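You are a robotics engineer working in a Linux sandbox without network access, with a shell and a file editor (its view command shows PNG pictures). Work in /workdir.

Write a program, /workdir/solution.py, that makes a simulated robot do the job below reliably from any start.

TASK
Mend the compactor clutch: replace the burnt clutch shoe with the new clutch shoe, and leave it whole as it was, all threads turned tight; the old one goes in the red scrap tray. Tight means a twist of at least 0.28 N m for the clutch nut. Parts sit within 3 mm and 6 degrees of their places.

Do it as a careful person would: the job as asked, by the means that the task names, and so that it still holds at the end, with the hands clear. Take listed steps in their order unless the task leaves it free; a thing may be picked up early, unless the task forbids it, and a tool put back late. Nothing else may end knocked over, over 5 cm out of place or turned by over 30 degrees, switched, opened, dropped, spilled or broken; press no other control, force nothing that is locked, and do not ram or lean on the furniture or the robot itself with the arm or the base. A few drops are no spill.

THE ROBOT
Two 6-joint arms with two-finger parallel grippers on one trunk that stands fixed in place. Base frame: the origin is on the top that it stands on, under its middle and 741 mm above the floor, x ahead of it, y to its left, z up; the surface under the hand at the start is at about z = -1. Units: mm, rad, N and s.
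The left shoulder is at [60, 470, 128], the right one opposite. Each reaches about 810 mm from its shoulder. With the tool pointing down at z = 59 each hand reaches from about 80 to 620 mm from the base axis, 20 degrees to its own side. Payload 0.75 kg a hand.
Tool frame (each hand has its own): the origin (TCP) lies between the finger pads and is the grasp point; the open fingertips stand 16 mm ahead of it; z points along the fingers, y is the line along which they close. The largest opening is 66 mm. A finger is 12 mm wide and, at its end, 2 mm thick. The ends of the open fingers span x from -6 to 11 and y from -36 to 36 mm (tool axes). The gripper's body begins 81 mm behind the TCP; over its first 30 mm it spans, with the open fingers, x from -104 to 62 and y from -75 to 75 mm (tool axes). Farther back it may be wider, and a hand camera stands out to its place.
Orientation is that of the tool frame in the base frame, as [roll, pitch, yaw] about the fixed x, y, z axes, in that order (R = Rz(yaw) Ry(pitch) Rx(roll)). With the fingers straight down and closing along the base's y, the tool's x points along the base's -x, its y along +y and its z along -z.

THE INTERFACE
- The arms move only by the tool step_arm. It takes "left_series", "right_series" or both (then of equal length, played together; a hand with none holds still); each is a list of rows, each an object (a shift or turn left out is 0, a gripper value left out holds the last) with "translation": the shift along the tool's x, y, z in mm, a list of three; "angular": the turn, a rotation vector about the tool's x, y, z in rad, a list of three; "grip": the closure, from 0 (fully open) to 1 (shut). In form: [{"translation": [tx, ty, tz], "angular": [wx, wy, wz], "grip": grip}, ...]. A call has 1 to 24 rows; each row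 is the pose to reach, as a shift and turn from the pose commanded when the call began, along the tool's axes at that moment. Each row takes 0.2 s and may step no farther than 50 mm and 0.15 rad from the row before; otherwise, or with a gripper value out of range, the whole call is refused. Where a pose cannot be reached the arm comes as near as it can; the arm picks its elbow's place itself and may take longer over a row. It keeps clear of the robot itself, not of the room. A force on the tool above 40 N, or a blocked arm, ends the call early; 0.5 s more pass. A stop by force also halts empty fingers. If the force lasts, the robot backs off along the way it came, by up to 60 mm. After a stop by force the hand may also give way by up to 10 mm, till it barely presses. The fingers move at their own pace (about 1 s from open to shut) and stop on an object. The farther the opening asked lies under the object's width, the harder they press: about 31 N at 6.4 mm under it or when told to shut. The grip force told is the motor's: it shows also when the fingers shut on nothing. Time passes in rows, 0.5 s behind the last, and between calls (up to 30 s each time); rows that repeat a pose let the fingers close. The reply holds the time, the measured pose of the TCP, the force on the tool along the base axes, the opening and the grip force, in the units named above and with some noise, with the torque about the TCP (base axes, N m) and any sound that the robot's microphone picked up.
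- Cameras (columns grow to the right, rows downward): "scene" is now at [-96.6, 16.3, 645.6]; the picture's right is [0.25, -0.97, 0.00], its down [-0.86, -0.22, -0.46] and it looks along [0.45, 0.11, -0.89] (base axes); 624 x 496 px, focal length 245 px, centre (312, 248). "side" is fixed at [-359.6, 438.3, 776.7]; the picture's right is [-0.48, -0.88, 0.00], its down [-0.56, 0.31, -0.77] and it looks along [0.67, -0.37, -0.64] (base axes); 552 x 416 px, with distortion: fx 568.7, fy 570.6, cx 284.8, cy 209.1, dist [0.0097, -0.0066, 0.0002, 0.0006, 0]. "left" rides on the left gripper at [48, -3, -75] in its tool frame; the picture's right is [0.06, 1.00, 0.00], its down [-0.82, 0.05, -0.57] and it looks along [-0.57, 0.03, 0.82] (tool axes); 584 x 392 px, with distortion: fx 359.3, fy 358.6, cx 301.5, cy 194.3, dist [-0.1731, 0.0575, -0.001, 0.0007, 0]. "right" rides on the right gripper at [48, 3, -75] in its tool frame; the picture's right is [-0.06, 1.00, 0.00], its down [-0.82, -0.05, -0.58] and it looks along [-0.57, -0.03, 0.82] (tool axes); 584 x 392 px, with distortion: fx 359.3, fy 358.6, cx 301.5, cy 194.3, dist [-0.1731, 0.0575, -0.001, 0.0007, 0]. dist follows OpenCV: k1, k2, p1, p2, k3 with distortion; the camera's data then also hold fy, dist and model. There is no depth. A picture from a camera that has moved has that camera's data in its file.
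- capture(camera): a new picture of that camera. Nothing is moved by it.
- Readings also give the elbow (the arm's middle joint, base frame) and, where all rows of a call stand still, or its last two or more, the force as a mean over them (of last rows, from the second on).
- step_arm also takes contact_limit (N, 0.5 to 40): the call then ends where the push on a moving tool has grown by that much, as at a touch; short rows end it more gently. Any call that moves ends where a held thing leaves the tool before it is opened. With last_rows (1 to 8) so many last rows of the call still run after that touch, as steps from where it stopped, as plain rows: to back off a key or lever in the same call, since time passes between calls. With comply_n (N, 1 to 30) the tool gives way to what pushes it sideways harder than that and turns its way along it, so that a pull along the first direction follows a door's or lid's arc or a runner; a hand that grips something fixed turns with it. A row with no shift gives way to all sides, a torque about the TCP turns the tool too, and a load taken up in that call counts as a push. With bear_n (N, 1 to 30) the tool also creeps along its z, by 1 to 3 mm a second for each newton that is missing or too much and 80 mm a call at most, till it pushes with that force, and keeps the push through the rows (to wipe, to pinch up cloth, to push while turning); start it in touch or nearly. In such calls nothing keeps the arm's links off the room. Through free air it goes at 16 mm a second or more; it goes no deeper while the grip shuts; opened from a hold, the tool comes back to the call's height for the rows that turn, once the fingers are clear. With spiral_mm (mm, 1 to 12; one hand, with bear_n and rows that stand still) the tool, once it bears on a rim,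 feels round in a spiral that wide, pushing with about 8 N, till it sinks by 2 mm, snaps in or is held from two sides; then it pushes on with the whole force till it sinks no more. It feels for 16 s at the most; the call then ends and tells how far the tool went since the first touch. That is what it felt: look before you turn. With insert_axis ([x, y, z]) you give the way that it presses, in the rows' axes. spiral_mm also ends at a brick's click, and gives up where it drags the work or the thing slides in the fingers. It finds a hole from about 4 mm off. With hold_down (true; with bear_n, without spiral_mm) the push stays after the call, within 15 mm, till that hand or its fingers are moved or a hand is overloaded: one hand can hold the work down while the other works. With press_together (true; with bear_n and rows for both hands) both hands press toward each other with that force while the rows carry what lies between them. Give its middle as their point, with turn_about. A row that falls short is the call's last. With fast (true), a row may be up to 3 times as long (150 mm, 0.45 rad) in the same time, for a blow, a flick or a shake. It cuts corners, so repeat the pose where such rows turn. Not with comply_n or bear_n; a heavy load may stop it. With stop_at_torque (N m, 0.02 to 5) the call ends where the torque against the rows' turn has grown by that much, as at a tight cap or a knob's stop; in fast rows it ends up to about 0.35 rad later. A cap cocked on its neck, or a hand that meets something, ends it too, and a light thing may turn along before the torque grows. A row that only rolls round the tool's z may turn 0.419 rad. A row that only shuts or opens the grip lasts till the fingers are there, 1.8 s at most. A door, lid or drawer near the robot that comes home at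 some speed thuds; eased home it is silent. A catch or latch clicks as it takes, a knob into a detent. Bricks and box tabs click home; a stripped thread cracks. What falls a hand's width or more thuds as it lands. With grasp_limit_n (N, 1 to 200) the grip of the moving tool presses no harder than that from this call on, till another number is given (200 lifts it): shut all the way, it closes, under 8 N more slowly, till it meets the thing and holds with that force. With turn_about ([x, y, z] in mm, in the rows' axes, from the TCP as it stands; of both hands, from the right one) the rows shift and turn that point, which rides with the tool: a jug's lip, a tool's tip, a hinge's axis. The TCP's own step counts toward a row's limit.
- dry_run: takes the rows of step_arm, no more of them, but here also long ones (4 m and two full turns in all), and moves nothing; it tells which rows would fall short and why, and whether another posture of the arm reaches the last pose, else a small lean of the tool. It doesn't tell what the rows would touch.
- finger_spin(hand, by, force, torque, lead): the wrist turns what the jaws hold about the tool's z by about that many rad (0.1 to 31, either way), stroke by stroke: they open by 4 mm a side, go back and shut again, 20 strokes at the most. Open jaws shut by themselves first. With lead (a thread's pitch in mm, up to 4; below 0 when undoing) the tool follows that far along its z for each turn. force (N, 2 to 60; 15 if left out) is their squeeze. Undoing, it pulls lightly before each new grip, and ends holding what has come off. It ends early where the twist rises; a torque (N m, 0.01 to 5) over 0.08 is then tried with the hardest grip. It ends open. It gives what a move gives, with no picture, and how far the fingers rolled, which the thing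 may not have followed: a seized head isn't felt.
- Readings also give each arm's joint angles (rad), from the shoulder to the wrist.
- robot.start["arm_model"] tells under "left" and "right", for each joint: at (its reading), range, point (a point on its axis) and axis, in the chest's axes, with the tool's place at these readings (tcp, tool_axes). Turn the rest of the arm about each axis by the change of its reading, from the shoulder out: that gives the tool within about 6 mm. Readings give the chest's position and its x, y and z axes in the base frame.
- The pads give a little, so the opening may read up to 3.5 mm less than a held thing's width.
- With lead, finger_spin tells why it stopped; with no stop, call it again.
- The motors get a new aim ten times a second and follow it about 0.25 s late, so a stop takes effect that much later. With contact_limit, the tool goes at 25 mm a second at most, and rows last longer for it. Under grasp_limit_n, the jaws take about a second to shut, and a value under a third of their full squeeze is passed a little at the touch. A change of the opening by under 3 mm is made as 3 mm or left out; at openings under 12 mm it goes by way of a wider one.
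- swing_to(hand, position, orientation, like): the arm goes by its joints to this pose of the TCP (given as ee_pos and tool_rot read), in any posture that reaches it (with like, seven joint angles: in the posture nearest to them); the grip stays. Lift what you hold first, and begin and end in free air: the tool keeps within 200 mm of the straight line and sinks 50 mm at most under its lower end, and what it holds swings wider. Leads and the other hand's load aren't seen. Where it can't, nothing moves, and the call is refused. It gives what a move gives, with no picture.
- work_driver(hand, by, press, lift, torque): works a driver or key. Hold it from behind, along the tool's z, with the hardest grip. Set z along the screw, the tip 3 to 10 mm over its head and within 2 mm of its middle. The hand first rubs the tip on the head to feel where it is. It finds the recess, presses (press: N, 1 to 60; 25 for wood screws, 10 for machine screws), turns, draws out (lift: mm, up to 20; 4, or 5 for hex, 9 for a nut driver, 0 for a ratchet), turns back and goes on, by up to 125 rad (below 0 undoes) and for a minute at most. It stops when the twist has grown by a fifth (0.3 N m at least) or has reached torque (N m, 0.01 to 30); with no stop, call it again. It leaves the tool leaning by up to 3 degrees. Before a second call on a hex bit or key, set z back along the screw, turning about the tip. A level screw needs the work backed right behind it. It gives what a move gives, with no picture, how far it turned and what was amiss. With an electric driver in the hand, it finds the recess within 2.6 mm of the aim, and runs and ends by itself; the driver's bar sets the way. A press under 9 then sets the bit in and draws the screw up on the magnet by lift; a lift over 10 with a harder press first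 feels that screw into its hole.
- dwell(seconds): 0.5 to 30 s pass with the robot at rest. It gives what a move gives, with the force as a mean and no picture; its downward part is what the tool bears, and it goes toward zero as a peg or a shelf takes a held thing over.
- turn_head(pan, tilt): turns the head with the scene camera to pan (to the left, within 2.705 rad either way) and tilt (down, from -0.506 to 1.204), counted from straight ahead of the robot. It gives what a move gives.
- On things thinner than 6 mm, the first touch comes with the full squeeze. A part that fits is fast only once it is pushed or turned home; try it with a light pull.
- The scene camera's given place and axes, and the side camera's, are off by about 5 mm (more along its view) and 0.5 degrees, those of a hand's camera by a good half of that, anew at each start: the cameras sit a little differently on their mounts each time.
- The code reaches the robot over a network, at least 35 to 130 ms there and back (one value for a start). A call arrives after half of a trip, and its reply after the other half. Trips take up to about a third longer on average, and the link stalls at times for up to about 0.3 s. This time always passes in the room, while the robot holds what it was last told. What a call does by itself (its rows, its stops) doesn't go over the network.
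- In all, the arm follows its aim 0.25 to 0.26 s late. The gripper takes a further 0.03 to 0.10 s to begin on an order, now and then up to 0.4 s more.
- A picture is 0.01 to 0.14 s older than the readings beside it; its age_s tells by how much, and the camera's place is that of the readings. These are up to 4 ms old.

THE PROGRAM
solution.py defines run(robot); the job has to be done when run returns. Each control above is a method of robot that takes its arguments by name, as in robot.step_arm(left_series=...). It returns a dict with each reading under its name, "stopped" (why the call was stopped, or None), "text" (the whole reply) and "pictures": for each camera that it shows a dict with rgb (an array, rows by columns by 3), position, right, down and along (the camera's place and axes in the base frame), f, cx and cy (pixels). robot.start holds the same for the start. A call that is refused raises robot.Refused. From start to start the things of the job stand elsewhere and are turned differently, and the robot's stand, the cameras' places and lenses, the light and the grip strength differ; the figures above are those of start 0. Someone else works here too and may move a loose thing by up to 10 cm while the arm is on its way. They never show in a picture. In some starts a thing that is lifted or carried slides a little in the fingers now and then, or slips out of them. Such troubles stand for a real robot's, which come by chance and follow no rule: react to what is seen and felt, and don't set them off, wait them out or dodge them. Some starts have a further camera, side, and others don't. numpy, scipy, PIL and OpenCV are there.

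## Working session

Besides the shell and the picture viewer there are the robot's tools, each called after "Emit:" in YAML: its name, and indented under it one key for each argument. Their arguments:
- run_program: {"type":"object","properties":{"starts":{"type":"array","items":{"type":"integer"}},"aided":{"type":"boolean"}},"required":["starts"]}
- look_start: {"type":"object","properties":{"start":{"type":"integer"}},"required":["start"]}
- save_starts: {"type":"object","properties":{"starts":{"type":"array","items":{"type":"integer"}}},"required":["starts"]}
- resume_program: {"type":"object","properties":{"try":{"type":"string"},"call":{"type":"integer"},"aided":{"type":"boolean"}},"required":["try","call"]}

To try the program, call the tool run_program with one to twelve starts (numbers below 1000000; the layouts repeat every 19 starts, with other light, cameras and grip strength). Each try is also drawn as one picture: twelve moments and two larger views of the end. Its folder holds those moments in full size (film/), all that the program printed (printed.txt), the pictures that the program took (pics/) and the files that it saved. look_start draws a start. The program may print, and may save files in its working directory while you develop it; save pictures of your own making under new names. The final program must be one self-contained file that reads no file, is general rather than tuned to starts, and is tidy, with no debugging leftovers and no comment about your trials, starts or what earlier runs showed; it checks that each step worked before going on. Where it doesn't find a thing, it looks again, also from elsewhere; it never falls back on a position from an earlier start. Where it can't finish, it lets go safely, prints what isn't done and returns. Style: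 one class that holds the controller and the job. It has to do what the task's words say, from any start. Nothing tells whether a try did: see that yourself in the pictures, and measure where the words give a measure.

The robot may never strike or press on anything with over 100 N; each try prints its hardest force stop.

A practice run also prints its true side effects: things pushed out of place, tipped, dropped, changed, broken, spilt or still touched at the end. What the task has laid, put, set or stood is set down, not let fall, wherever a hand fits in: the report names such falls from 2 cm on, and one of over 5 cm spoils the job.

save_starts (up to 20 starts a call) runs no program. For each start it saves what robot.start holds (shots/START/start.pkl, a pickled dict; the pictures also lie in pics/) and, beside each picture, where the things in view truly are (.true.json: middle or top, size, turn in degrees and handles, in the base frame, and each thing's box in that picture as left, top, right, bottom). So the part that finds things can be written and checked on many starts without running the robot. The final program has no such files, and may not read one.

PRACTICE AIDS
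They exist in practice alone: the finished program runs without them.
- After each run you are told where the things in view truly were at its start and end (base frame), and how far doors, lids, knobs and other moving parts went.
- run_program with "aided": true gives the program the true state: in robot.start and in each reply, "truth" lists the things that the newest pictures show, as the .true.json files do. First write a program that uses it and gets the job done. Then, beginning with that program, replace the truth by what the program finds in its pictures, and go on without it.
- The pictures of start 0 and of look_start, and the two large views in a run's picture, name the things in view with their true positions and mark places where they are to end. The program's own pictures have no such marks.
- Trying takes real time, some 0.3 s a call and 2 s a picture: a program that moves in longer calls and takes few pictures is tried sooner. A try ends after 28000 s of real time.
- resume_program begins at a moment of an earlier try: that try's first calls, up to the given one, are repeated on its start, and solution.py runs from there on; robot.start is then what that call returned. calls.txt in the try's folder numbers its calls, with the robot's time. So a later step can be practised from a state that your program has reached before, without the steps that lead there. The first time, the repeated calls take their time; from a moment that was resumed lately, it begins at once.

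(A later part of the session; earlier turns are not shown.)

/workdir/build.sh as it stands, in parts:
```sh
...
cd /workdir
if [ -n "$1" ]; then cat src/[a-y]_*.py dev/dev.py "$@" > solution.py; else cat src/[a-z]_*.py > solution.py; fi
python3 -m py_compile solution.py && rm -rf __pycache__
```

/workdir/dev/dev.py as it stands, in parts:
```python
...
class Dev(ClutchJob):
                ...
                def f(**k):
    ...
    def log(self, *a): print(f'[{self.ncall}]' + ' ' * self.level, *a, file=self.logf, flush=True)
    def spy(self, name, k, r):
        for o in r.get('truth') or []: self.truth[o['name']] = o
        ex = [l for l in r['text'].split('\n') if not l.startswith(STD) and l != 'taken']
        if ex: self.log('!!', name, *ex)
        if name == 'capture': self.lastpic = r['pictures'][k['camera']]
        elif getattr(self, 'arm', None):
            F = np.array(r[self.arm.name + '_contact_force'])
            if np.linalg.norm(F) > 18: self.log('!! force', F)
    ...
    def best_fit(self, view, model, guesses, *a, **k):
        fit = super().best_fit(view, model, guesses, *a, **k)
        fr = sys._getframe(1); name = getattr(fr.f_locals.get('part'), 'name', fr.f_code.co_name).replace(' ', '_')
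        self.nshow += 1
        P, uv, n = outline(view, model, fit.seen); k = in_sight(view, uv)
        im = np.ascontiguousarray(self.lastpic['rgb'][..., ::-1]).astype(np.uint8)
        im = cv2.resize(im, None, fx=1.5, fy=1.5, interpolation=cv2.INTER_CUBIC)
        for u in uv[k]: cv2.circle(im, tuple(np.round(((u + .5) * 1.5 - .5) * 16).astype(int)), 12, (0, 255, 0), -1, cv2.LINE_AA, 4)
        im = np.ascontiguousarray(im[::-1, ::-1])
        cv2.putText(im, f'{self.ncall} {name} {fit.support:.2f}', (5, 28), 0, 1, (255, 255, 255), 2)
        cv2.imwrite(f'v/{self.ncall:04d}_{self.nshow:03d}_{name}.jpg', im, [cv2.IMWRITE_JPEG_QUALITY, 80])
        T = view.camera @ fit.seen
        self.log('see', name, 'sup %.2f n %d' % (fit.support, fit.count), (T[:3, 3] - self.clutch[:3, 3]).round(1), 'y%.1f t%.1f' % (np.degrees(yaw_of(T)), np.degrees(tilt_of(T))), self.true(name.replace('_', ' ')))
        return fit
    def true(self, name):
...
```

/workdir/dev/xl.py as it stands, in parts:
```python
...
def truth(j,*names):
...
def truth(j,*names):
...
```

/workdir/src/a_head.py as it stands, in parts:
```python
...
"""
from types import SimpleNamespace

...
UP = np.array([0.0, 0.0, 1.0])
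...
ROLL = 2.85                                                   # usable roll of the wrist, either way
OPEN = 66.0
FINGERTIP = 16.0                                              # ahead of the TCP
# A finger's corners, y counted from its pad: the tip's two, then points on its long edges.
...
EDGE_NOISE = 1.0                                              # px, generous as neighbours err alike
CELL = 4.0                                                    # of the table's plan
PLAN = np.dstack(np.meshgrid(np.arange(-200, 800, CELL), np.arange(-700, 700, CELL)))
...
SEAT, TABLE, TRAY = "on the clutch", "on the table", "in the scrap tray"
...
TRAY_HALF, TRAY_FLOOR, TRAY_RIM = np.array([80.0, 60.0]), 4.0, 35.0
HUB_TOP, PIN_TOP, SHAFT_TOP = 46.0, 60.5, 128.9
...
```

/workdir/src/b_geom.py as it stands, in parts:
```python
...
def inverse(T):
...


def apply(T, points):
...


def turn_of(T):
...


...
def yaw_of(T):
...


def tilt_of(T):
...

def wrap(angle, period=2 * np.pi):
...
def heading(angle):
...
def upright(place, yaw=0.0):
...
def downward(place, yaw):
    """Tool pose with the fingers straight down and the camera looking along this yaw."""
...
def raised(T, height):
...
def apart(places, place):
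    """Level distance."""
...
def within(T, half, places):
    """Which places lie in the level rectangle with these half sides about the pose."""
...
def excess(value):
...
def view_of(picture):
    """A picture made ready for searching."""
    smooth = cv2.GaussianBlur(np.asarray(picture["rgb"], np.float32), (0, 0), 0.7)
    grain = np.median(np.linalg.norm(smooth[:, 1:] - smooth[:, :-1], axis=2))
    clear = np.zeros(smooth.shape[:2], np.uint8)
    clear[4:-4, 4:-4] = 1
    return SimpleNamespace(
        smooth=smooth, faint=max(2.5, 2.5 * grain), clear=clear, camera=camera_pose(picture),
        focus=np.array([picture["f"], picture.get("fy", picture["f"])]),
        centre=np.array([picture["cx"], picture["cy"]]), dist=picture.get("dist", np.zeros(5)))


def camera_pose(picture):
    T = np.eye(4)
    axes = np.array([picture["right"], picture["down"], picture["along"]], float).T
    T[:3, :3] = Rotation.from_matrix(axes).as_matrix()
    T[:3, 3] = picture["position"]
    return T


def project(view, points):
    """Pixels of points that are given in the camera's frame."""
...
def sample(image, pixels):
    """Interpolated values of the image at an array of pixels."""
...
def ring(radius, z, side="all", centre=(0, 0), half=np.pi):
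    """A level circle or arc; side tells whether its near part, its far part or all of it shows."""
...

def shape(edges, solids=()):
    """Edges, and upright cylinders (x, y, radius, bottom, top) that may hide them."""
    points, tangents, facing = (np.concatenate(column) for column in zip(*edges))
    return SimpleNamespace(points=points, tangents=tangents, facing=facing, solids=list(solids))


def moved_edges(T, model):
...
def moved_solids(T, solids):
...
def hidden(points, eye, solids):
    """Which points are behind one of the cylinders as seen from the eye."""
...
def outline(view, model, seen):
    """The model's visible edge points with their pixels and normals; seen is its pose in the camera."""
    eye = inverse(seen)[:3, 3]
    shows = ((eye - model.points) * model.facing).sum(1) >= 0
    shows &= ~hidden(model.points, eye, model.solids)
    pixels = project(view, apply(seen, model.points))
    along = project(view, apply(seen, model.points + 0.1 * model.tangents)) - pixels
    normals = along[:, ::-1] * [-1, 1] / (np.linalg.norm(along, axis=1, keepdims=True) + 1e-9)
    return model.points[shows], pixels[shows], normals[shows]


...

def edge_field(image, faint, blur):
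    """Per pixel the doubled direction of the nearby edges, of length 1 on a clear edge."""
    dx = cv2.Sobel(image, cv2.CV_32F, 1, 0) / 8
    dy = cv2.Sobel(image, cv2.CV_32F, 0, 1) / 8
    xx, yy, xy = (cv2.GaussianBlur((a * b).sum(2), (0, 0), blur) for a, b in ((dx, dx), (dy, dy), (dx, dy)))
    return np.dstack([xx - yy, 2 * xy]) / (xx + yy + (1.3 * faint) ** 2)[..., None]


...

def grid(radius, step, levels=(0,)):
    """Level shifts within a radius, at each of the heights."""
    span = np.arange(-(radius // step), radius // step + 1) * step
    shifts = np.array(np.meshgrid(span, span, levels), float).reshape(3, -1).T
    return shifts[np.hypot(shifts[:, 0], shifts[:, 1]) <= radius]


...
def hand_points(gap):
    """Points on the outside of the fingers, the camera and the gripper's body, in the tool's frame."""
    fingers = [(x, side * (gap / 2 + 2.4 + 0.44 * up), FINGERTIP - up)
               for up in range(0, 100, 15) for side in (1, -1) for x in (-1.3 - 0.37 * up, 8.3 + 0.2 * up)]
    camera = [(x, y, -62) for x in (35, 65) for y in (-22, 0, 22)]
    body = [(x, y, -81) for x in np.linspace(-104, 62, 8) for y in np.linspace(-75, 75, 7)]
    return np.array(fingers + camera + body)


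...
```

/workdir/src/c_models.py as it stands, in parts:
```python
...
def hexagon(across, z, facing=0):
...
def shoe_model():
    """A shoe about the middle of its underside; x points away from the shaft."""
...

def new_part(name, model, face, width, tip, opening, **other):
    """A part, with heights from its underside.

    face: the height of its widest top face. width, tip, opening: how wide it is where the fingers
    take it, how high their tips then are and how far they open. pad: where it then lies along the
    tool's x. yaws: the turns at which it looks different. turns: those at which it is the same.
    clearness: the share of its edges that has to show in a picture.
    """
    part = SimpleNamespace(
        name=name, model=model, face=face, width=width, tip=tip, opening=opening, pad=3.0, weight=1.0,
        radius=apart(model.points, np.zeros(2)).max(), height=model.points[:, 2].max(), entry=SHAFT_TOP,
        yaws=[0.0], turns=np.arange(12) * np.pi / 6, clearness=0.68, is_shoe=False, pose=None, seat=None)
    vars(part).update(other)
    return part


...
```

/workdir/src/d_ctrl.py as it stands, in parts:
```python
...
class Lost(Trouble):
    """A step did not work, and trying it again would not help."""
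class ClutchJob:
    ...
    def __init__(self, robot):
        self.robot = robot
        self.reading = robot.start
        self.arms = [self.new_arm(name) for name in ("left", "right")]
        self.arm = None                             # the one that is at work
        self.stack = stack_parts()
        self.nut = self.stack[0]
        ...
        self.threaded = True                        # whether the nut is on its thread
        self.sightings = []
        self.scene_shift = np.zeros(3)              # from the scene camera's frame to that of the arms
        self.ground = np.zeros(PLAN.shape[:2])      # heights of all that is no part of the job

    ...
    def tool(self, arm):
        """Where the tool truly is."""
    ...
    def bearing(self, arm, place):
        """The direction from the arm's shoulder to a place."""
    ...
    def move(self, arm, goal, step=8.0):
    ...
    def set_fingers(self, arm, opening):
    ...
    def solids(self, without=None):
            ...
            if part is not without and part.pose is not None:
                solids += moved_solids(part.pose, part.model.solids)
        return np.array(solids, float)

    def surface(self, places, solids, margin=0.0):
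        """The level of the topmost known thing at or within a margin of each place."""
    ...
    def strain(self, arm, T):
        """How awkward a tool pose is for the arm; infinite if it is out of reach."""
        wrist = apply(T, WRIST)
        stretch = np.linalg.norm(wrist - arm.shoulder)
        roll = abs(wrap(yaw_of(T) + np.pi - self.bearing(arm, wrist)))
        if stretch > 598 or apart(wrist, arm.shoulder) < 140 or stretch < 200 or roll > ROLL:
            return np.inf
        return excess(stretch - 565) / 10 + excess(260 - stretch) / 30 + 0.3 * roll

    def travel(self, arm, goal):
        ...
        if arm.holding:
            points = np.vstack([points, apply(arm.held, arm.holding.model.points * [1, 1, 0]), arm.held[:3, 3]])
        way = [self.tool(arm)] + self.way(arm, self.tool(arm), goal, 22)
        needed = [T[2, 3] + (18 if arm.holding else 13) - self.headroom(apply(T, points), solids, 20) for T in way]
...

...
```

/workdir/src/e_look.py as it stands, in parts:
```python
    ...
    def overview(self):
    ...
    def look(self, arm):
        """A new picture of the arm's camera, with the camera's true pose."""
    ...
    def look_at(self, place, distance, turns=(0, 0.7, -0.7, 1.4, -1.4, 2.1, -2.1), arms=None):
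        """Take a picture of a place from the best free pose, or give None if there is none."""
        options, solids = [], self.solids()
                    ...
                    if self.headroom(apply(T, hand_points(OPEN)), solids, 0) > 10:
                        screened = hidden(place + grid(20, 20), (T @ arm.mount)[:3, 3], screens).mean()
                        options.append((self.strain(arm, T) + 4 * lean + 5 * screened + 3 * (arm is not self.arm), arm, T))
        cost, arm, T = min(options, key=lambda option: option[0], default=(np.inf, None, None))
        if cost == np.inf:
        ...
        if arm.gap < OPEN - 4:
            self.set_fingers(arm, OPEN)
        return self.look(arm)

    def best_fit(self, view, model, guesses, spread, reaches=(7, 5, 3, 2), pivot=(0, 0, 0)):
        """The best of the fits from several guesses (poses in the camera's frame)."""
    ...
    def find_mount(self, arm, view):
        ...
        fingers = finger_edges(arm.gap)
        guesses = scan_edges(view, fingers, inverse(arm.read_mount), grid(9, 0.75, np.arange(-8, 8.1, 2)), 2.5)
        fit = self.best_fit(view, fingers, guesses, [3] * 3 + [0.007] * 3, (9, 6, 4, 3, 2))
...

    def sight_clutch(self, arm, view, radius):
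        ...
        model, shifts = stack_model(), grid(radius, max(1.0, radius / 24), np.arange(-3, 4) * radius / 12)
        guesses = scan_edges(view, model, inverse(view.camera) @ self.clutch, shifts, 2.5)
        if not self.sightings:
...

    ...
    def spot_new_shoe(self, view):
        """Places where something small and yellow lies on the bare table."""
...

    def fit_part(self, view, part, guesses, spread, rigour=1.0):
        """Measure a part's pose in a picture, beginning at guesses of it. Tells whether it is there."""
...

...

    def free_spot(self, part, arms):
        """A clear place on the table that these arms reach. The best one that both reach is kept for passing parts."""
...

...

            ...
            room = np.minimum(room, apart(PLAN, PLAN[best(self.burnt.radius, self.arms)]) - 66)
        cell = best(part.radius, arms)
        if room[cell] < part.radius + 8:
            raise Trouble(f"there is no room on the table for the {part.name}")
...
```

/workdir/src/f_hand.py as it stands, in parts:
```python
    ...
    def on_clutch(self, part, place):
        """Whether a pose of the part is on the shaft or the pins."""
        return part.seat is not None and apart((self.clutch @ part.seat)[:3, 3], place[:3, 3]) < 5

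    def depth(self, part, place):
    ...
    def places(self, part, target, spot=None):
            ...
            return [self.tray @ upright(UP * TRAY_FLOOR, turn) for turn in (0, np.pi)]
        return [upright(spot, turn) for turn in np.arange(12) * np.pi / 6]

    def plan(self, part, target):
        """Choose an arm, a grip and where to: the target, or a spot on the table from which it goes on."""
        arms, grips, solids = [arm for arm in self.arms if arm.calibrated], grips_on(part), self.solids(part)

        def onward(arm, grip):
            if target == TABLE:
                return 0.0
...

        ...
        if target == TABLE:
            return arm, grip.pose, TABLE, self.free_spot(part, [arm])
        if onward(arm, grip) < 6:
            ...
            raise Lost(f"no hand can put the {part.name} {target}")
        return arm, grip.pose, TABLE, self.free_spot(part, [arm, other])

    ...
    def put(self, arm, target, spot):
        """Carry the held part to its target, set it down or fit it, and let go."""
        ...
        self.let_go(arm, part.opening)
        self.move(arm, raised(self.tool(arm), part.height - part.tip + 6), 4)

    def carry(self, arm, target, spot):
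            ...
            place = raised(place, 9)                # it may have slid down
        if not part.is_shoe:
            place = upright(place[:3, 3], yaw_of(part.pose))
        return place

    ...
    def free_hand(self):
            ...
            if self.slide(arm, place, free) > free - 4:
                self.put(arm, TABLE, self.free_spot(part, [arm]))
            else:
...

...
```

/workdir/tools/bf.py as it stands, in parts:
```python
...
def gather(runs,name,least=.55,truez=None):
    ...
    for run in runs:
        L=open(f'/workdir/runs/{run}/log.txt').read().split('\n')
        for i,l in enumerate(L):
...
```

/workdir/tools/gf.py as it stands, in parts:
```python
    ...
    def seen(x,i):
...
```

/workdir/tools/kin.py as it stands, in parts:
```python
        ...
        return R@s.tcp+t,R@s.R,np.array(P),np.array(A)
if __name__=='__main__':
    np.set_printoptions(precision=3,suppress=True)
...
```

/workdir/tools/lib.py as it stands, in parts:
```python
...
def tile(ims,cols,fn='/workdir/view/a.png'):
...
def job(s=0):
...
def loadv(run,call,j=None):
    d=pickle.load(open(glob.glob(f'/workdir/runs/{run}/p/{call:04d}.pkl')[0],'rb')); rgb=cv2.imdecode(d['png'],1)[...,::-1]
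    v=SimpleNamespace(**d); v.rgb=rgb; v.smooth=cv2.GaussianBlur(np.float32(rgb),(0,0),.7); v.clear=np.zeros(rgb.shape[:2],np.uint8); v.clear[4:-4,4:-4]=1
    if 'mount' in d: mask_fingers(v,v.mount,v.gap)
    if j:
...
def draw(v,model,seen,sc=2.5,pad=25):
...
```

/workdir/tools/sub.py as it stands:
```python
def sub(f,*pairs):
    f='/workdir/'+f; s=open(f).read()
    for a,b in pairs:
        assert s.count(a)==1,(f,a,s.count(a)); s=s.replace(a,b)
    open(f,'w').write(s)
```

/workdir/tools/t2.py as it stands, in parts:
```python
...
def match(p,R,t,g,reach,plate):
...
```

```bash
cd /workdir && cp -r src old/src_v028
cat > /tmp/e.py <<'E'
exec(open('tools/sub.py').read())
import re
def cut(path,a,b,new):
    s=open(path).read(); i=s.index(a); j=s.index(b,i) if b else len(s); open(path,'w').write(s[:i]+new+s[j:])
# ---- geometry
sub('src/b_geom.py',
('''    grain = np.median(np.linalg.norm(smooth[:, 1:] - smooth[:, :-1], axis=2))
''','''    faint = 2.5 * max(1.0, np.median(np.linalg.norm(smooth[:, 1:] - smooth[:, :-1], axis=2)))
'''),
('''        smooth=smooth, faint=max(2.5, 2.5 * grain), clear=clear, camera=camera_pose(picture),
''','''        smooth=smooth, faint=faint, field=edge_field(smooth, faint), clear=clear, camera=camera_pose(picture),
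'''),
('''def camera_pose(picture):''','''def edge_field(image, faint):
    """Per pixel the doubled direction of the nearby edges, of length 1 on a clear edge."""
    dx = cv2.Sobel(image, cv2.CV_32F, 1, 0) / 8
    dy = cv2.Sobel(image, cv2.CV_32F, 0, 1) / 8
    xx, yy, xy = (cv2.GaussianBlur((a * b).sum(2), (0, 0), EDGE_BLUR) for a, b in ((dx, dx), (dy, dy), (dx, dy)))
    return np.float32(np.dstack([xx - yy, 2 * xy]) / (xx + yy + (1.3 * faint) ** 2)[..., None])


def camera_pose(picture):'''),
('''def shape(edges, solids=()):
    """Edges, and upright cylinders (x, y, radius, bottom, top) that may hide them."""
    points, tangents, facing = (np.concatenate(column) for column in zip(*edges))
    return SimpleNamespace(points=points, tangents=tangents, facing=facing, solids=list(solids))
''','''def shape(edges, solids=(), screens=()):
    """Edges, and upright cylinders (x, y, radius, bottom, top) that may hide them: its own and the room's."""
    points, tangents, facing = (np.concatenate(column) for column in zip(*edges))
    return SimpleNamespace(points=points, tangents=tangents, facing=facing, solids=list(solids), screens=screens)
'''),
('''    shows &= ~hidden(model.points, eye, model.solids)
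''','''    shows &= ~hidden(model.points, eye, model.solids)
    shows &= ~hidden(apply(view.camera @ seen, model.points), view.camera[:3, 3], model.screens)
'''))
s=open('src/b_geom.py').read(); i=s.index('def edge_field(image, faint, blur)'); j=s.index('def grid(')
open('src/b_geom.py','w').write(s[:i]+'''def edge_scores(view, model, guess, shifts):
    """How well the model's edges run along the picture's, at each of the shifts (in its own frame)."""
    points, _, normals = outline(view, model, guess)
    thin = max(1, len(points) // 70)
    points, normals = points[::thin], normals[::thin]
    doubled = np.c_[normals[:, 0] ** 2 - normals[:, 1] ** 2, 2 * normals[:, 0] * normals[:, 1]]
    pixels = project(view, np.float32(apply(guess, points)) + np.float32(shifts @ guess[:3, :3].T)[:, None])
    found = sample(np.dstack([view.field, np.ones_like(view.clear)]) * view.clear[..., None], pixels)
    return np.einsum("spk,pk->s", found[..., :2], doubled) / np.maximum(found[..., 2].sum(1), 0.6 * len(points) + 1)


def best_places(places, scores, spacing, count):
    """Indices of the few best places that lie apart."""
    best = []
    for _ in range(count):
        best.append(scores.argmax())
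        scores = np.where(apart(places, places[best[-1]]) < spacing, -1, scores)
    return best


def scan_edges(view, model, guess, shifts):
    """The model's best few poses among the shifts."""
    spacing = 3 * EDGE_BLUR * guess[2, 3] / view.focus[0]
    return [guess @ pose(shifts[k]) for k in best_places(shifts, edge_scores(view, model, guess, shifts), spacing, 3)]


'''+s[j:])
# ---- models
cut('src/c_models.py','def new_part(',None,'''def new_lie(model, width, tip, opening, **other):
    """One way in which a part can lie, with heights from what it lies on.

    width, tip, opening: how wide it is along x, where the fingers take it, how high their tips then
    are and how far they open. pad: where it then lies along the tool's x. leans: how the hand may
    lean to take it. yaws: the turns at which it looks different. turns: those at which it is the
    same. tipping: how to turn it when it is set down, so that it gets back on its underside.
    """
    lie = SimpleNamespace(
        model=model, bulk=model.solids, width=width, tip=tip, opening=opening, pad=3.0, leans=[0, 0.2, -0.2, -0.45],
        radius=apart(model.points, np.zeros(2)).max(), height=model.points[:, 2].max(),
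        yaws=[0.0], turns=np.arange(12) * np.pi / 6, tipping=np.zeros(3))
    vars(lie).update(other)
    return lie


def on_side(lie, way=1):
    """The lie of a flat part that stands on its edge, with both its faces like its top."""
    model, height = lie.model, lie.width
    side = pose(UP * height / 2, (0, -way * np.pi / 2, 0))
    facing = np.where(model.facing.any(1, keepdims=True), model.facing, UP)
    half = shape([(model.points - UP * lie.height / 2, model.tangents, facing)])
    both = shape([moved_edges(side @ np.diag([1, 1, mirror, 1]), half) for mirror in (1, -1)])
    length = lie.radius - lie.height / 2
    return new_lie(both, lie.height, max(0.55 * height, height - 18), lie.height + 10, turns=[0.0],
                   yaws=np.radians(np.arange(0, 180, 7.5)), tipping=np.array([0, TIPPING, 0]),
                   bulk=[(0, y, lie.height / 2, 0, height) for y in np.linspace(-length, length, 7)])


def upside_down(lie, model):
    """The lie of a round part on its top; a leaning hand stands it on its edge."""
    return new_lie(model, lie.width, lie.tip, lie.opening, leans=[0.66, 0, -0.3], tipping=np.array([np.pi / 2, 0, 0]))


def new_part(name, lies, weight, **other):
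    """A part; it takes on the measures of its present lie.

    entry: the height at which it comes free of the clutch. clearness: the share of its edges that
    has to show in a picture.
    """
    part = SimpleNamespace(name=name, lies=lies, weight=weight, entry=SHAFT_TOP, clearness=0.68, is_shoe=False,
                           pose=None, seat=None, **vars(lies[0]))
    vars(part).update(other)
    return part


def stack_parts():
    """The parts that lie over the shoes, from the top down."""
    nut = shape(hexagon(19.1, 9.6) + hexagon(19.1, 0, 1) + [ring(6.24, 9.6)], [(0, 0, 9.6, 0, 9.6)])
    nut = new_lie(nut, 19.1, 1.3, 33, pad=0.0, yaws=np.radians(np.arange(0, 60, 15)), turns=np.arange(6) * np.pi / 3)
    washer = new_lie(shape([ring(19.9, 8), ring(6.5, 8), ring(19.9, 0, "near")], [(0, 0, 19.9, 0, 8)]), 39.8, 1.5, 54)
    cup = shape([ring(19.9, 8), ring(16, 8), ring(6.5, 4), ring(19.9, 0, "near")], [(0, 0, 19.9, 0, 4)])
    sheave = shape([ring(29, 21.5), ring(16.6, 22), ring(29, 0.6, "near")], [(0, 0, 29, 0, 22)])
    sheave = new_lie(sheave, 58, 13, OPEN)
    drum = shape([ring(54.45, 36.9), ring(54.45, 0, "near"), ring(15, 59.7), ring(10, 59.3), ring(15, 37.6, "near")],
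                 [(0, 0, 54.4, 0, 37), (0, 0, 15, 37, 59.5)])
    cover = shape([ring(45.8, 2.2), ring(17, 15.7), ring(9.87, 15.2), ring(17, 2.8, "near")],
                  [(0, 0, 45.8, 0, 2.4), (0, 0, 17, 2, 15.4)])
    return [new_part("nut", [nut, on_side(nut)], 0.2, seat=pose(UP * 117.2), clearness=0.52),
            new_part("washer", [washer, on_side(washer), upside_down(washer, cup)], 0.4, seat=pose(UP * 109.1)),
            new_part("sheave", [sheave, on_side(sheave)], 3.0, seat=pose(UP * 86.3)),
            new_part("drum", [new_lie(drum, 30, 41, 44)], 6.0, seat=pose(UP * 49)),
            new_part("cover", [new_lie(cover, 33.6, 5, 48)], 2.0, seat=pose(UP * 67))]


def new_shoe(name):
    shoe = new_lie(shoe_model(), 22.8, 13, 31, yaws=np.radians(np.arange(0, 360, 7.5)), turns=[0.0])
    return new_part(name, [shoe, on_side(shoe), on_side(shoe, -1)], 1.5, is_shoe=True, entry=PIN_TOP)


def grips_on(part, seated=False):
    """Tool poses in the part's frame. With a plain one the part can be fitted or righted; the others add reach.

    A seated shoe is taken with the hand tilted away from the shaft.
    """
    tilts = [0.0] if not part.is_shoe else [0.12] if seated else [0.0, 0.12, -0.12]
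    sides = [0, np.pi] if len(part.turns) == 1 else [0]
    leans, grips = [0] if seated else part.leans, []
    for turn, side, tilt, lean in product(part.turns, sides, tilts, leans):
        cost = 4 * abs(tilt - tilts[0]) + 5 * abs(lean - leans[0])
        tips = pose(UP * max(part.tip, 1 + 5 * abs(lean)), (0, tilt, 0)) @ downward((0, 0, 0), turn + side + np.pi / 2)
        grips.append(SimpleNamespace(
            cost=cost, plain=cost == 0, tipping=apply(upright((0, 0, 0), turn), part.tipping) * (cost == 0),
            pose=tips @ pose(turn=(0, lean, 0)) @ pose((-part.pad, 0, -FINGERTIP))))
    return grips
''')
sub('src/a_head.py',('from types import','from itertools import product\nfrom types import'),
('''CELL = 4.0''','''EDGE_BLUR = 2.2                                               # px, how far an edge is felt in a search
CELL = 4.0'''),
('''OPEN = 66.0
''','''TIPPING = np.radians(56)                                      # the hand's farthest sideways lean over the table
OPEN = 66.0
'''))
sub('src/b_geom.py',('''    return np.array(fingers + camera + body)''','''    wrist = [(x, y, z) for x in (-45, 0, 45) for y in (-45, 0, 45) for z in (-140, -200)]
    return np.array(fingers + camera + body + wrist)'''))
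# ---- controller
sub('src/d_ctrl.py',
('solids += moved_solids(part.pose, part.model.solids)','solids += moved_solids(part.pose, part.bulk)'),
('''        self.sightings = []
''','''        self.sightings = []
        self.last_eye = np.zeros(3)                 # where the last look was taken from
'''),
('''        stretch = np.linalg.norm(wrist - arm.shoulder)
        roll = abs(wrap(yaw_of(T) + np.pi - self.bearing(arm, wrist)))
        if stretch > 598 or apart(wrist, arm.shoulder) < 140 or stretch < 200 or roll > ROLL:
            return np.inf
        return excess(stretch - 565) / 10 + excess(260 - stretch) / 30 + 0.3 * roll
''','''        stretch, bearing = np.linalg.norm(wrist - arm.shoulder), self.bearing(arm, wrist)
        outward, sideways = T[:3, 2] @ heading(bearing), T[:3, 2] @ heading(bearing + np.pi / 2)
        roll = abs(wrap(yaw_of(T) + np.pi - bearing)) + abs(sideways)
        if stretch > 598 or apart(wrist, arm.shoulder) < 140 or stretch < 200 or roll > ROLL or outward > 0.55:
            return np.inf
        return excess(stretch - 565) / 10 + excess(260 - stretch) / 30 + 0.3 * roll
'''),
('''            points = np.vstack([points, apply(arm.held, arm.holding.model.points * [1, 1, 0]), arm.held[:3, 3]])
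''','''            edges = arm.holding.model.points[::3]
            points = np.vstack([points, apply(arm.held, np.vstack([edges, edges * [1, 1, 0], np.zeros(3)]))])
'''))
# ---- looking
sub('src/e_look.py',
('''        """Take a picture of a place from the best free pose, or give None if there is none."""''',
 '''        """Take a picture of a place from the best free pose, not that of the last look. Gives None if there is none."""'''),
('''                        screened = hidden(place + grid(20, 20), (T @ arm.mount)[:3, 3], screens).mean()
                        options.append((self.strain(arm, T) + 4 * lean + 5 * screened + 3 * (arm is not self.arm), arm, T))
''','''                        eye = (T @ arm.mount)[:3, 3]
                        cost = 4 * lean + 5 * hidden(place + grid(20, 20), eye, screens).mean()
                        cost += 3 * (arm is not self.arm) + 3 * (np.linalg.norm(eye - self.last_eye) < 0.3 * distance)
                        options.append((self.strain(arm, T) + cost, arm, T))
'''),
('''            self.set_fingers(arm, OPEN)
        return self.look(arm)
''','''            self.set_fingers(arm, OPEN)
        self.last_eye = (T @ arm.mount)[:3, 3]
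        return self.look(arm)
'''),
('np.arange(-8, 8.1, 2)), 2.5)','np.arange(-8, 8.1, 2)))'),
('@ self.clutch, shifts, 2.5)','@ self.clutch, shifts)'))
cut('src/e_look.py','    def fit_part(','    def free_spot(','''    def measure(self, view, part, lie, guesses, spread):
        """Fit a lie of the part to a picture, beginning at guesses of its pose. From a grade of 1 on it is seen."""
        screens = self.solids(part)
        screens = screens[apart(screens, guesses[0][:3, 3]) < 150]
        model = shape([moved_edges(np.eye(4), lie.model)], lie.model.solids, screens)
        guesses = [inverse(view.camera) @ T for T in guesses]
        reaches = (13, 9, 6, 4, 3, 2) if guesses[0][2, 3] < 125 and lie.radius > 25 else (7, 5, 3, 2)
        fit = self.best_fit(view, model, guesses, spread, reaches, UP * np.median(model.points[:, 2]))
        fit.pose, fit.lie = view.camera @ fit.seen, lie
        fit.grade = fit.support / part.clearness if fit.count >= 30 else 0.0
        return fit

    def refit(self, view, part, radius, tilts, rigour=0.85, levels=(0,)):
        """Measure a part that is close to where it is thought to be. Tells whether it is there."""
        found = scan_edges(view, part.model, inverse(view.camera) @ part.pose, grid(radius, 0.7, levels))
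        guesses = [part.pose] + [view.camera @ T for T in found]
        if len(part.yaws) > 1:
            guesses += [T @ upright((0, 0, 0), turn) for T in guesses[:2] for turn in (part.yaws[1], -part.yaws[1])]
        fit = self.measure(view, part, part, guesses, [2, 2, 1.5, *tilts, 0.1])
        if fit.grade >= rigour:
            part.pose = fit.pose
        return fit.grade >= rigour

    def spot(self, view, part, lie, centre, radius):
        """The likeliest poses of a lie of the part, on the table or on something, about a centre."""
        places = grid(radius, 1.5 * EDGE_BLUR * np.linalg.norm(view.camera[:3, 3] - centre) / view.focus[0]) + centre
        solids = self.solids(part)
        solids = solids[apart(solids, centre) < radius + 60]
        levels = [np.c_[places[:, :2], self.surface(places, things)] for things in (solids, solids[:0])]
        places = np.unique(np.vstack(levels), axis=0)
        poses = [upright(centre - UP * lie.height / 2, yaw) for yaw in lie.yaws]
        scores = np.array([edge_scores(view, lie.model, inverse(view.camera) @ T, apply(inverse(T), places))
                           for T in poses])
        return [upright(places[k], lie.yaws[scores[:, k].argmax()])
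                for k in best_places(places, scores.max(0), 7, 3) if scores[:, k].max() > 0.2]

    def search(self, view, part, centre, radius):
        """The fits of a part about a centre, however it may lie there, the best first."""
        fits = []
        for lie in part.lies:
            for T in self.spot(view, part, lie, centre, radius):
                fits.append(self.measure(view, part, lie, [T], [3, 3, 1.5, 0.015, 0.015, 0.1]))
        if part.seat is not None and apart((self.clutch @ part.seat)[:3, 3], centre) < radius:
            guesses = [self.clutch @ part.seat @ upright(UP * height, yaw)
                       for height in np.arange(0, part.entry - part.seat[2, 3] + 2, 3)
                       for yaw in ([0] if part.is_shoe else part.lies[0].yaws)]
            fits.append(self.measure(view, part, part.lies[0], guesses, [0.8, 0.8, 2, 0.02, 0.02, 0.1]))
        return sorted((fit for fit in fits if self.credible(view, part, fit)), key=lambda fit: -fit.grade)

    def credible(self, view, part, fit):
        """Whether enough of the part shows for a fit, and it isn't that of another shoe."""
        twins = [shoe for shoe in self.parts if shoe.is_shoe and shoe is not part and shoe.pose is not None]
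        if part.is_shoe and any(np.linalg.norm(shoe.pose[:3, 3] - fit.pose[:3, 3]) < 18 for shoe in twins):
            return False
        return fit.count > 0.35 * len(outline(view, fit.lie.model, fit.seen)[0])

    def see_close(self, part, place):
        """Look for a part from close by, till two sightings of it agree. Tells whether it is there."""
        known = [(part.model, part.pose)] if part.pose is not None else []
        for misses_allowed in (True, False, False):
            view = self.look_at(place, 135 + 1.3 * part.radius)
            fits = self.search(view, part, place, 40) if view else []
            if not fits or fits[0].grade < 1:
                if misses_allowed:
                    continue
                break
            fit = fits[0]
            if any(model is fit.lie.model and np.linalg.norm(T[:3, 3] - fit.pose[:3, 3]) < 5 for model, T in known):
                vars(part).update(vars(fit.lie), pose=fit.pose)
                return True
            known.append((fit.lie.model, fit.pose))
            place = apply(fit.pose, UP * fit.lie.height / 2)
        return False

    def find(self, part):
        """Look for a part where it was last, then about the clutch and ever farther around, with either hand."""
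        last = self.clutch[:3, 3] if part.pose is None else apply(part.pose, UP * part.height / 2)
        last = np.r_[last[:2], min(last[2], self.surface(last[None], self.solids(part))[0] + part.height / 2)]
        if self.see_close(part, last):
            return
        if part is self.fresh and any(self.see_close(part, place) for place in self.spot_new_shoe(self.overview())):
            return
        centres = [np.r_[last[:2], self.table] + shift for shift in grid(420, 140)]
        centres += [self.clutch[:3, 3] + 70 * heading(angle) for angle in np.arange(4) * np.pi / 2]
        for centre in sorted(centres, key=lambda centre: apart(centre, last)):
            view = self.look_at(centre, 290)
            for fit in self.search(view, part, centre, 110)[:2] if view else []:
                if fit.grade > 0.8 and self.see_close(part, apply(fit.pose, UP * fit.lie.height / 2)):
                    return
        raise Lost(f"the {part.name} was not found")

    def where(self, part):
        """Whether a part is in the tray, in its seat or flat on the table clear of the clutch."""
        place = part.pose[:3, 3]
        if self.tray is not None and within(self.tray, TRAY_HALF, place):
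            return TRAY if place[2] < self.table + TRAY_FLOOR + 10 else None
        if part.tipping.any():
            return None
        if part.seat is not None:
            miss = inverse(self.clutch @ part.seat) @ part.pose
            home = self.threaded if part is self.nut else abs(miss[2, 3]) < 2.2
            if home and apart(miss[:3, 3], np.zeros(2)) < 2.5 and tilt_of(miss) < 0.08:
                return SEAT
        return TABLE if apart(place, self.clutch[:3, 3]) > 90 + part.radius and place[2] < self.table + 7 else None

''')
sub('src/e_look.py',('''        cell = best(part.radius, arms)
''','''        cell = best(110 if part.tipping.any() else part.radius, arms)      # a leaning hand needs room
'''))
# ---- handling
sub('src/f_hand.py',
('''        return part.seat is not None and apart((self.clutch @ part.seat)[:3, 3], place[:3, 3]) < 5
''','''        if part.seat is None or part.tipping.any():
            return False
        seat = (self.clutch @ part.seat)[:3, 3]
        return apart(seat, place[:3, 3]) < 5 and place[2, 3] > seat[2] - 15
'''),
('''        return [upright(spot, turn) for turn in np.arange(12) * np.pi / 6]
''','''        lying = pose(turn=turn_of(spot))
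        lying = raised(lying, -apply(lying, part.model.points)[:, 2].min() if tilt_of(spot) else 0)
        return [upright(spot[:3, 3], turn) @ lying for turn in np.arange(12) * np.pi / 6]
'''),
('''        arms, grips, solids = [arm for arm in self.arms if arm.calibrated], grips_on(part), self.solids(part)
''','''        arms, grips, solids = [arm for arm in self.arms if arm.calibrated], grips_on(part), self.solids(part)
        if part.tipping.any():
            target = TABLE
'''),
('return arm, grip.pose, TABLE, self.free_spot(part, [arm])','return arm, grip.pose, TABLE, pose(self.free_spot(part, [arm]), grip.tipping)'),
('return arm, grip.pose, TABLE, self.free_spot(part, [arm, other])','return arm, grip.pose, TABLE, pose(self.free_spot(part, [arm, other]))'),
('self.put(arm, TABLE, self.free_spot(part, [arm]))','self.put(arm, TABLE, pose(self.free_spot(part, [arm])))'),
('''        self.move(arm, raised(self.tool(arm), part.height - part.tip + 6), 4)
''','''        if tilt_of(place) > 0.5:
            self.move(arm, self.tool(arm) @ pose(-60 * UP), 4)
        else:
            self.move(arm, raised(self.tool(arm), part.height - part.tip + 6), 4)
'''),
('''        if not part.is_shoe:
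            place = upright''','''        if not part.is_shoe and not part.tipping.any():
            place = upright'''))
E
python3 /tmp/e.py && ./build.sh dev/full.py && cat tools/h1.py
```

```text
# re-run held fits: h1.py run:call:part ...
exec(open('/workdir/tools/lib.py').read())
ims=[]
for a in sys.argv[1:]:
    run,call,name=a.split(':'); j=job(); v=loadv(run,int(call),j); p=[p for p in j.parts if p.name.startswith(name)][0]; P0=p.pose; fits=[]
    bf=j.best_fit
    def spy(*a,**k): f=bf(*a,**k); fits.append((f,a[1])); return f
    j.best_fit=spy; j.look=lambda arm:v; arm=j.arms[0]; arm.holding=p; arm.mount=v.mount
    t=time.time(); ok=j.check_held(arm); f,m=fits[-1]; T=v.camera@f.seen
    print(a,ok,'sup %.2f'%f.support,T[:3,3]-j.clutch[:3,3],'d',T[:3,3]-P0[:3,3],'tilt %.1f'%np.degrees(tilt_of(T)),'%.1fs'%(time.time()-t))
    im=draw(v,m,f.seen,1.3); ims.append(im[:420,:520])
tile(ims,3)
```

```bash
cd /workdir && python3 - <<'E'
exec(open('tools/sub.py').read())
sub('tools/lib.py',("    if 'mount' in d: mask","    v.field=edge_field(v.smooth,v.faint)\n    if 'mount' in d: mask"))
sub('dev/dev.py',("""        for o in r.get('truth') or []: self.truth[o['name']] = o
        ex""","""        for o in r.get('truth') or []:
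            if o['name'] != 'clutch shoe' or not any(s.pose is not None and apart(np.array(o['centre']), s.pose[:3, 3]) < 25 for s in self.sound): self.truth[o['name']] = o
        ex"""),
("""        self.log('see', name,""","""        L = fr.f_locals
        if 'lie' in L: name += ':%d' % [l.model is L['lie'].model for l in L['part'].lies].index(True)
        self.log('see', name,"""),("self.true(name.replace('_', ' '))","self.true(name.replace('_', ' ').split(':')[0])"),
("        self.nshow += 1\n","        self.nshow += 1\n        if fit.support < 0.45 and sys._getframe(2).f_code.co_name == 'search': return fit\n"))
E
cat > tools/s3.py <<'E'
# offline: search on all find-views of runs; s3.py pattern
exec(open('/workdir/tools/lib.py').read())
import re,os
from multiprocessing import Pool
cv2.setNumThreads(1)
def cases(pat):
    out=[]
    for d in sorted(glob.glob('/workdir/runs/'+pat)):
        L=open(d+'/log.txt').read().split('\n')
        for a,b in zip(L,L[1:]):
            m=re.match(r'\[(\d+)\] +where (new shoe|burnt shoe|\w+)',b); n=re.search(r'sup (\S+) n \d+ \[(.*?)\]',a)
            if m and n: out.append((os.path.basename(d),int(m[1]),m[2],np.array(n[2].split(),float),float(n[1])))
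    return out
def one(c):
    run,call,name,P,sup=c; j=job(); v=loadv(run,call,j); p=[p for p in j.parts if p.name==name][0]
    t=time.time(); fits=j.search(v,p,j.clutch[:3,3]+P+UP*p.height/2+[12,-9,0],40); t=time.time()-t
    D=lambda f:np.linalg.norm(f.pose[:3,3]-j.clutch[:3,3]-P); K=lambda f:[l is f.lie for l in p.lies].index(True)
    good=[f for f in fits if D(f)<3 and K(f)==0]; bad=[f for f in fits if not(D(f)<5 and K(f)==0)]
    return run,call,name,good[0].grade if good else 0,(bad[0].grade,K(bad[0]),round(D(bad[0]))) if bad else (0,0,0),t,sup
if __name__=='__main__':
    R=Pool(os.cpu_count()).map(one,cases(sys.argv[1]))
    for n in sorted({r[2] for r in R}):
        r=[x for x in R if x[2]==n]; print(n,len(r),'good',np.sort([x[3] for x in r])[[0,1,2,len(r)//2]],'bad',np.sort([x[4][0] for x in r])[[-1,-2,-3,len(r)//2]],'t %.1f'%max(x[5] for x in r))
    for x in R:
        if x[3]<1.1 or x[4][0]>0.95: print(x[:3],'%.2f'%x[3],'bad %.2f lie%d d%d'%x[4],'oldsup',x[6])
E
nproc; time python3 tools/s3.py '028_*'
```

```text
2
burnt shoe 21 good [1.09 1.13 1.13 1.23] bad [1.3  1.24 1.23 0.69] t 1.8
cover 32 good [0.   1.21 1.22 1.28] bad [0.94 0.66 0.6  0.  ] t 0.6
drum 33 good [1.29 1.31 1.32 1.37] bad [0.54 0.   0.   0.  ] t 0.9
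new shoe 22 good [0.   0.   1.08 1.44] bad [1.3  1.26 1.08 0.75] t 1.8
nut 34 good [0.   0.   0.   1.73] bad [1.87 1.86 1.84 1.  ] t 1.5
sheave 31 good [1.27 1.27 1.3  1.36] bad [0.53 0.52 0.   0.  ] t 0.9
washer 30 good [1.24 1.26 1.26 1.37] bad [0.87 0.85 0.84 0.61] t 0.9
('028_start1', 28, 'nut') 1.76 bad 0.96 lie1 d29 oldsup 0.92
('028_start1', 384, 'new shoe') 0.00 bad 0.57 lie0 d64 oldsup 0.73
('028_start1', 420, 'new shoe') 0.00 bad 0.75 lie0 d12 oldsup 0.78
('028_start14', 127, 'nut') 1.79 bad 1.04 lie0 d7 oldsup 0.93
('028_start14', 573, 'nut') 1.78 bad 1.00 lie1 d4 oldsup 0.92
('028_start14', 599, 'nut') 0.00 bad 1.84 lie0 d8 oldsup 0.55
('028_start2', 301, 'burnt shoe') 1.20 bad 1.24 lie1 d25 oldsup 0.83
('028_start2', 591, 'nut') 0.00 bad 1.78 lie0 d10 oldsup 0.52
('028_start2', 807, 'nut') 1.50 bad 1.19 lie1 d29 oldsup 0.76
('028_start3', 28, 'nut') 1.79 bad 1.39 lie0 d30 oldsup 0.74
('028_start3', 253, 'burnt shoe') 1.27 bad 1.30 lie2 d42 oldsup 0.86
('028_start3', 282, 'burnt shoe') 1.36 bad 1.08 lie2 d6 oldsup 0.91
('028_start3', 371, 'new shoe') 1.44 bad 1.30 lie1 d48 oldsup 0.97
('028_start3', 531, 'nut') 1.56 bad 1.14 lie0 d6 oldsup 0.82
('028_start3', 562, 'nut') 0.00 bad 1.86 lie0 d8 oldsup 0.58
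('028_start4', 33, 'nut') 1.63 bad 1.18 lie0 d7 oldsup 0.83
('028_start4', 108, 'nut') 1.71 bad 1.01 lie0 d6 oldsup 0.91
('028_start4', 296, 'burnt shoe') 1.41 bad 1.23 lie2 d13 oldsup 0.97
('028_start4', 329, 'new shoe') 1.42 bad 1.26 lie2 d6 oldsup 0.96
('028_start4', 365, 'new shoe') 1.40 bad 1.08 lie1 d47 oldsup 0.89
('028_start4', 558, 'nut') 0.00 bad 1.81 lie0 d10 oldsup 0.57
('028_start4', 779, 'nut') 1.71 bad 1.23 lie1 d20 oldsup 0.89
('028_start5', 28, 'nut') 1.78 bad 1.00 lie0 d11 oldsup 0.55
('028_start5', 259, 'burnt shoe') 1.23 bad 1.05 lie1 d55 oldsup 0.84
('028_start5', 399, 'new shoe') 1.44 bad 1.02 lie2 d47 oldsup 0.97
('028_start5', 589, 'nut') 0.00 bad 1.79 lie0 d9 oldsup 0.57
('028_start5', 599, 'nut') 0.00 bad 1.87 lie0 d9 oldsup 0.56
('028_start7', 33, 'nut') 1.65 bad 1.16 lie1 d57 oldsup 0.58
('028_start7', 265, 'burnt shoe') 1.09 bad 0.00 lie0 d0 oldsup 0.74
('028_start7', 309, 'new shoe') 1.08 bad 0.79 lie0 d9 oldsup 0.74
('028_start7', 391, 'cover') 0.00 bad 0.00 lie0 d0 oldsup 0.83
('028_start9', 33, 'nut') 1.37 bad 1.01 lie0 d8 oldsup 0.69
('028_start9', 247, 'burnt shoe') 1.13 bad 1.03 lie1 d49 oldsup 0.77
real	1m15.498s
user	2m19.530s
sys	0m3.474s
```

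```bash
cd /workdir && cat > tools/s4.py <<'E'
# s4.py run:call:part[:x,y,z[:radius]] -> draws best fits of search
exec(open('/workdir/tools/lib.py').read())
ims=[]; N=int(sys.argv[1])
for a in sys.argv[2:]:
    run,call,name,*r=a.split(':'); j=job(); v=loadv(run,int(call),j); p=[p for p in j.parts if p.name.startswith(name)][0]
    c=j.clutch[:3,3]+eval(r[0]) if r else p.pose[:3,3]+UP*p.height/2+[12,-9,0]
    j.credible0=j.credible; j.credible=lambda *a:True
    fits=j.search(v,p,c,int(r[1]) if len(r)>1 else 40)
    for f in (fits+[None]*N)[:N]:
        if f is None: ims.append(np.zeros((9,9,3),np.uint8)); continue
        k=[l is f.lie for l in p.lies].index(True); cr=j.credible0(v,p,f)
        print(a,'lie',k,'sup %.2f n %d grade %.2f'%(f.support,f.count,f.grade),f.pose[:3,3]-j.clutch[:3,3],'y%.0f t%.0f'%(np.degrees(yaw_of(f.pose)),np.degrees(tilt_of(f.pose))),cr)
        sc=min(3,250/(2*max(f.lie.radius,f.lie.height/2)*360/f.seen[2,3]+20))
        im=np.ascontiguousarray(draw(v,f.lie.model,f.seen,sc)[:280,:300]); cv2.putText(im,'%s l%d %.2f'%(call,k,f.support),(3,14),0,.5,(255,255,255) if cr else (0,0,255),1); ims.append(im)
tile(ims,6)
E
python3 tools/s4.py 2 028_start7:391:cover 028_start2:301:burnt 028_start3:253:burnt 028_start3:371:new 028_start4:296:burnt 028_start4:329:new 028_start3:28:nut 028_start4:779:nut 028_start7:309:new; for s in 1 7 9 2; do grep "see nut" runs/028_start$s/log.txt | awk '{printf "%s/%s ",$5,$7}'; echo; done
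```

```text
028_start7:391:cover lie 0 sup 0.86 n 179 grade 1.26 [-0.57 -0.99 70.6 ] y80 t0 True
028_start7:391:cover lie 0 sup 0.34 n 70 grade 0.49 [-5.37 -9.06 68.85] y-2 t0 False
028_start2:301:burnt lie 2 sup 0.83 n 209 grade 1.22 [-88.64  96.45  -0.25] y150 t2 True
028_start2:301:burnt lie 1 sup 0.83 n 228 grade 1.22 [-84.66 103.09  -0.21] y150 t2 True
028_start3:253:burnt lie 1 sup 0.91 n 240 grade 1.34 [  5.45 -16.58  45.97] y117 t0 True
028_start3:253:burnt lie 2 sup 0.89 n 216 grade 1.31 [  2.97 -17.94  46.22] y117 t0 True
028_start3:371:new lie 0 sup 0.98 n 218 grade 1.44 [-38.34   1.53  46.5 ] y177 t0 True
028_start3:371:new lie 0 sup 0.96 n 214 grade 1.42 [-38.18   1.86  46.  ] y177 t0 True
028_start4:296:burnt lie 0 sup 0.96 n 221 grade 1.41 [148.87 271.49   4.1 ] y-100 t0 True
028_start4:296:burnt lie 2 sup 0.85 n 213 grade 1.25 [146.32 273.65   5.44] y80 t4 True
028_start4:329:new lie 0 sup 0.97 n 224 grade 1.43 [-145.28   40.6     1.54] y0 t0 True
028_start4:329:new lie 2 sup 0.86 n 216 grade 1.27 [-144.23   46.68   -0.32] y0 t5 True
028_start3:28:nut lie 0 sup 0.93 n 110 grade 1.79 [  0.21   0.31 120.07] y95 t1 True
028_start3:28:nut lie 0 sup 0.72 n 44 grade 1.39 [ 11.86 -25.22 108.73] y34 t0 True
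028_start4:779:nut lie 0 sup 0.89 n 105 grade 1.71 [ -0.21  -0.2  124.21] y73 t1 True
028_start4:779:nut lie 0 sup 0.86 n 101 grade 1.65 [ -0.95  -1.47 126.06] y11 t0 True
028_start7:309:new lie 0 sup 0.72 n 159 grade 1.06 [ -85.62 -149.65    0.48] y-108 t2 True
028_start7:309:new lie 0 sup 0.52 n 116 grade 0.77 [ -77.15 -153.86   -0.43] y-108 t1 True
0.92/99 0.88/90 0.94/95 0.91/98 0.91/98 0.94/101 0.96/104 1.00/108 0.98/106 1.00/108 1.00/85 0.99/117 
0.58/63 0.88/86 0.80/86 0.94/102 0.90/97 0.97/105 0.94/101 0.94/102 0.85/73 0.82/97 0.86/101 1.00/108 1.00/86 0.45/49 0.45/53 0.97/115 0.94/101 0.97/105 0.94/101 0.89/96 0.81/88 0.88/92 0.90/95 0.93/92 0.97/96 0.98/97 0.98/96 
0.69/74 0.98/106 0.89/96 0.92/99 0.86/93 0.95/103 0.99/107 0.95/103 0.97/114 0.92/108 0.93/100 1.00/85 0.39/42 0.48/57 0.92/109 0.98/106 0.98/106 0.90/97 0.96/104 0.91/98 0.87/94 0.85/83 0.88/87 
0.93/96 0.83/82 0.95/95 0.86/93 0.92/99 0.83/90 0.93/100 0.88/95 0.87/94 0.92/99 1.00/85 0.92/108 0.96/113 0.85/92 0.98/83 0.52/57 0.54/42 0.65/50 0.52/56 0.60/65 0.58/63 0.40/40 0.76/90 0.93/100 0.94/102 0.94/102 0.95/103 0.89/96 0.87/90 
```

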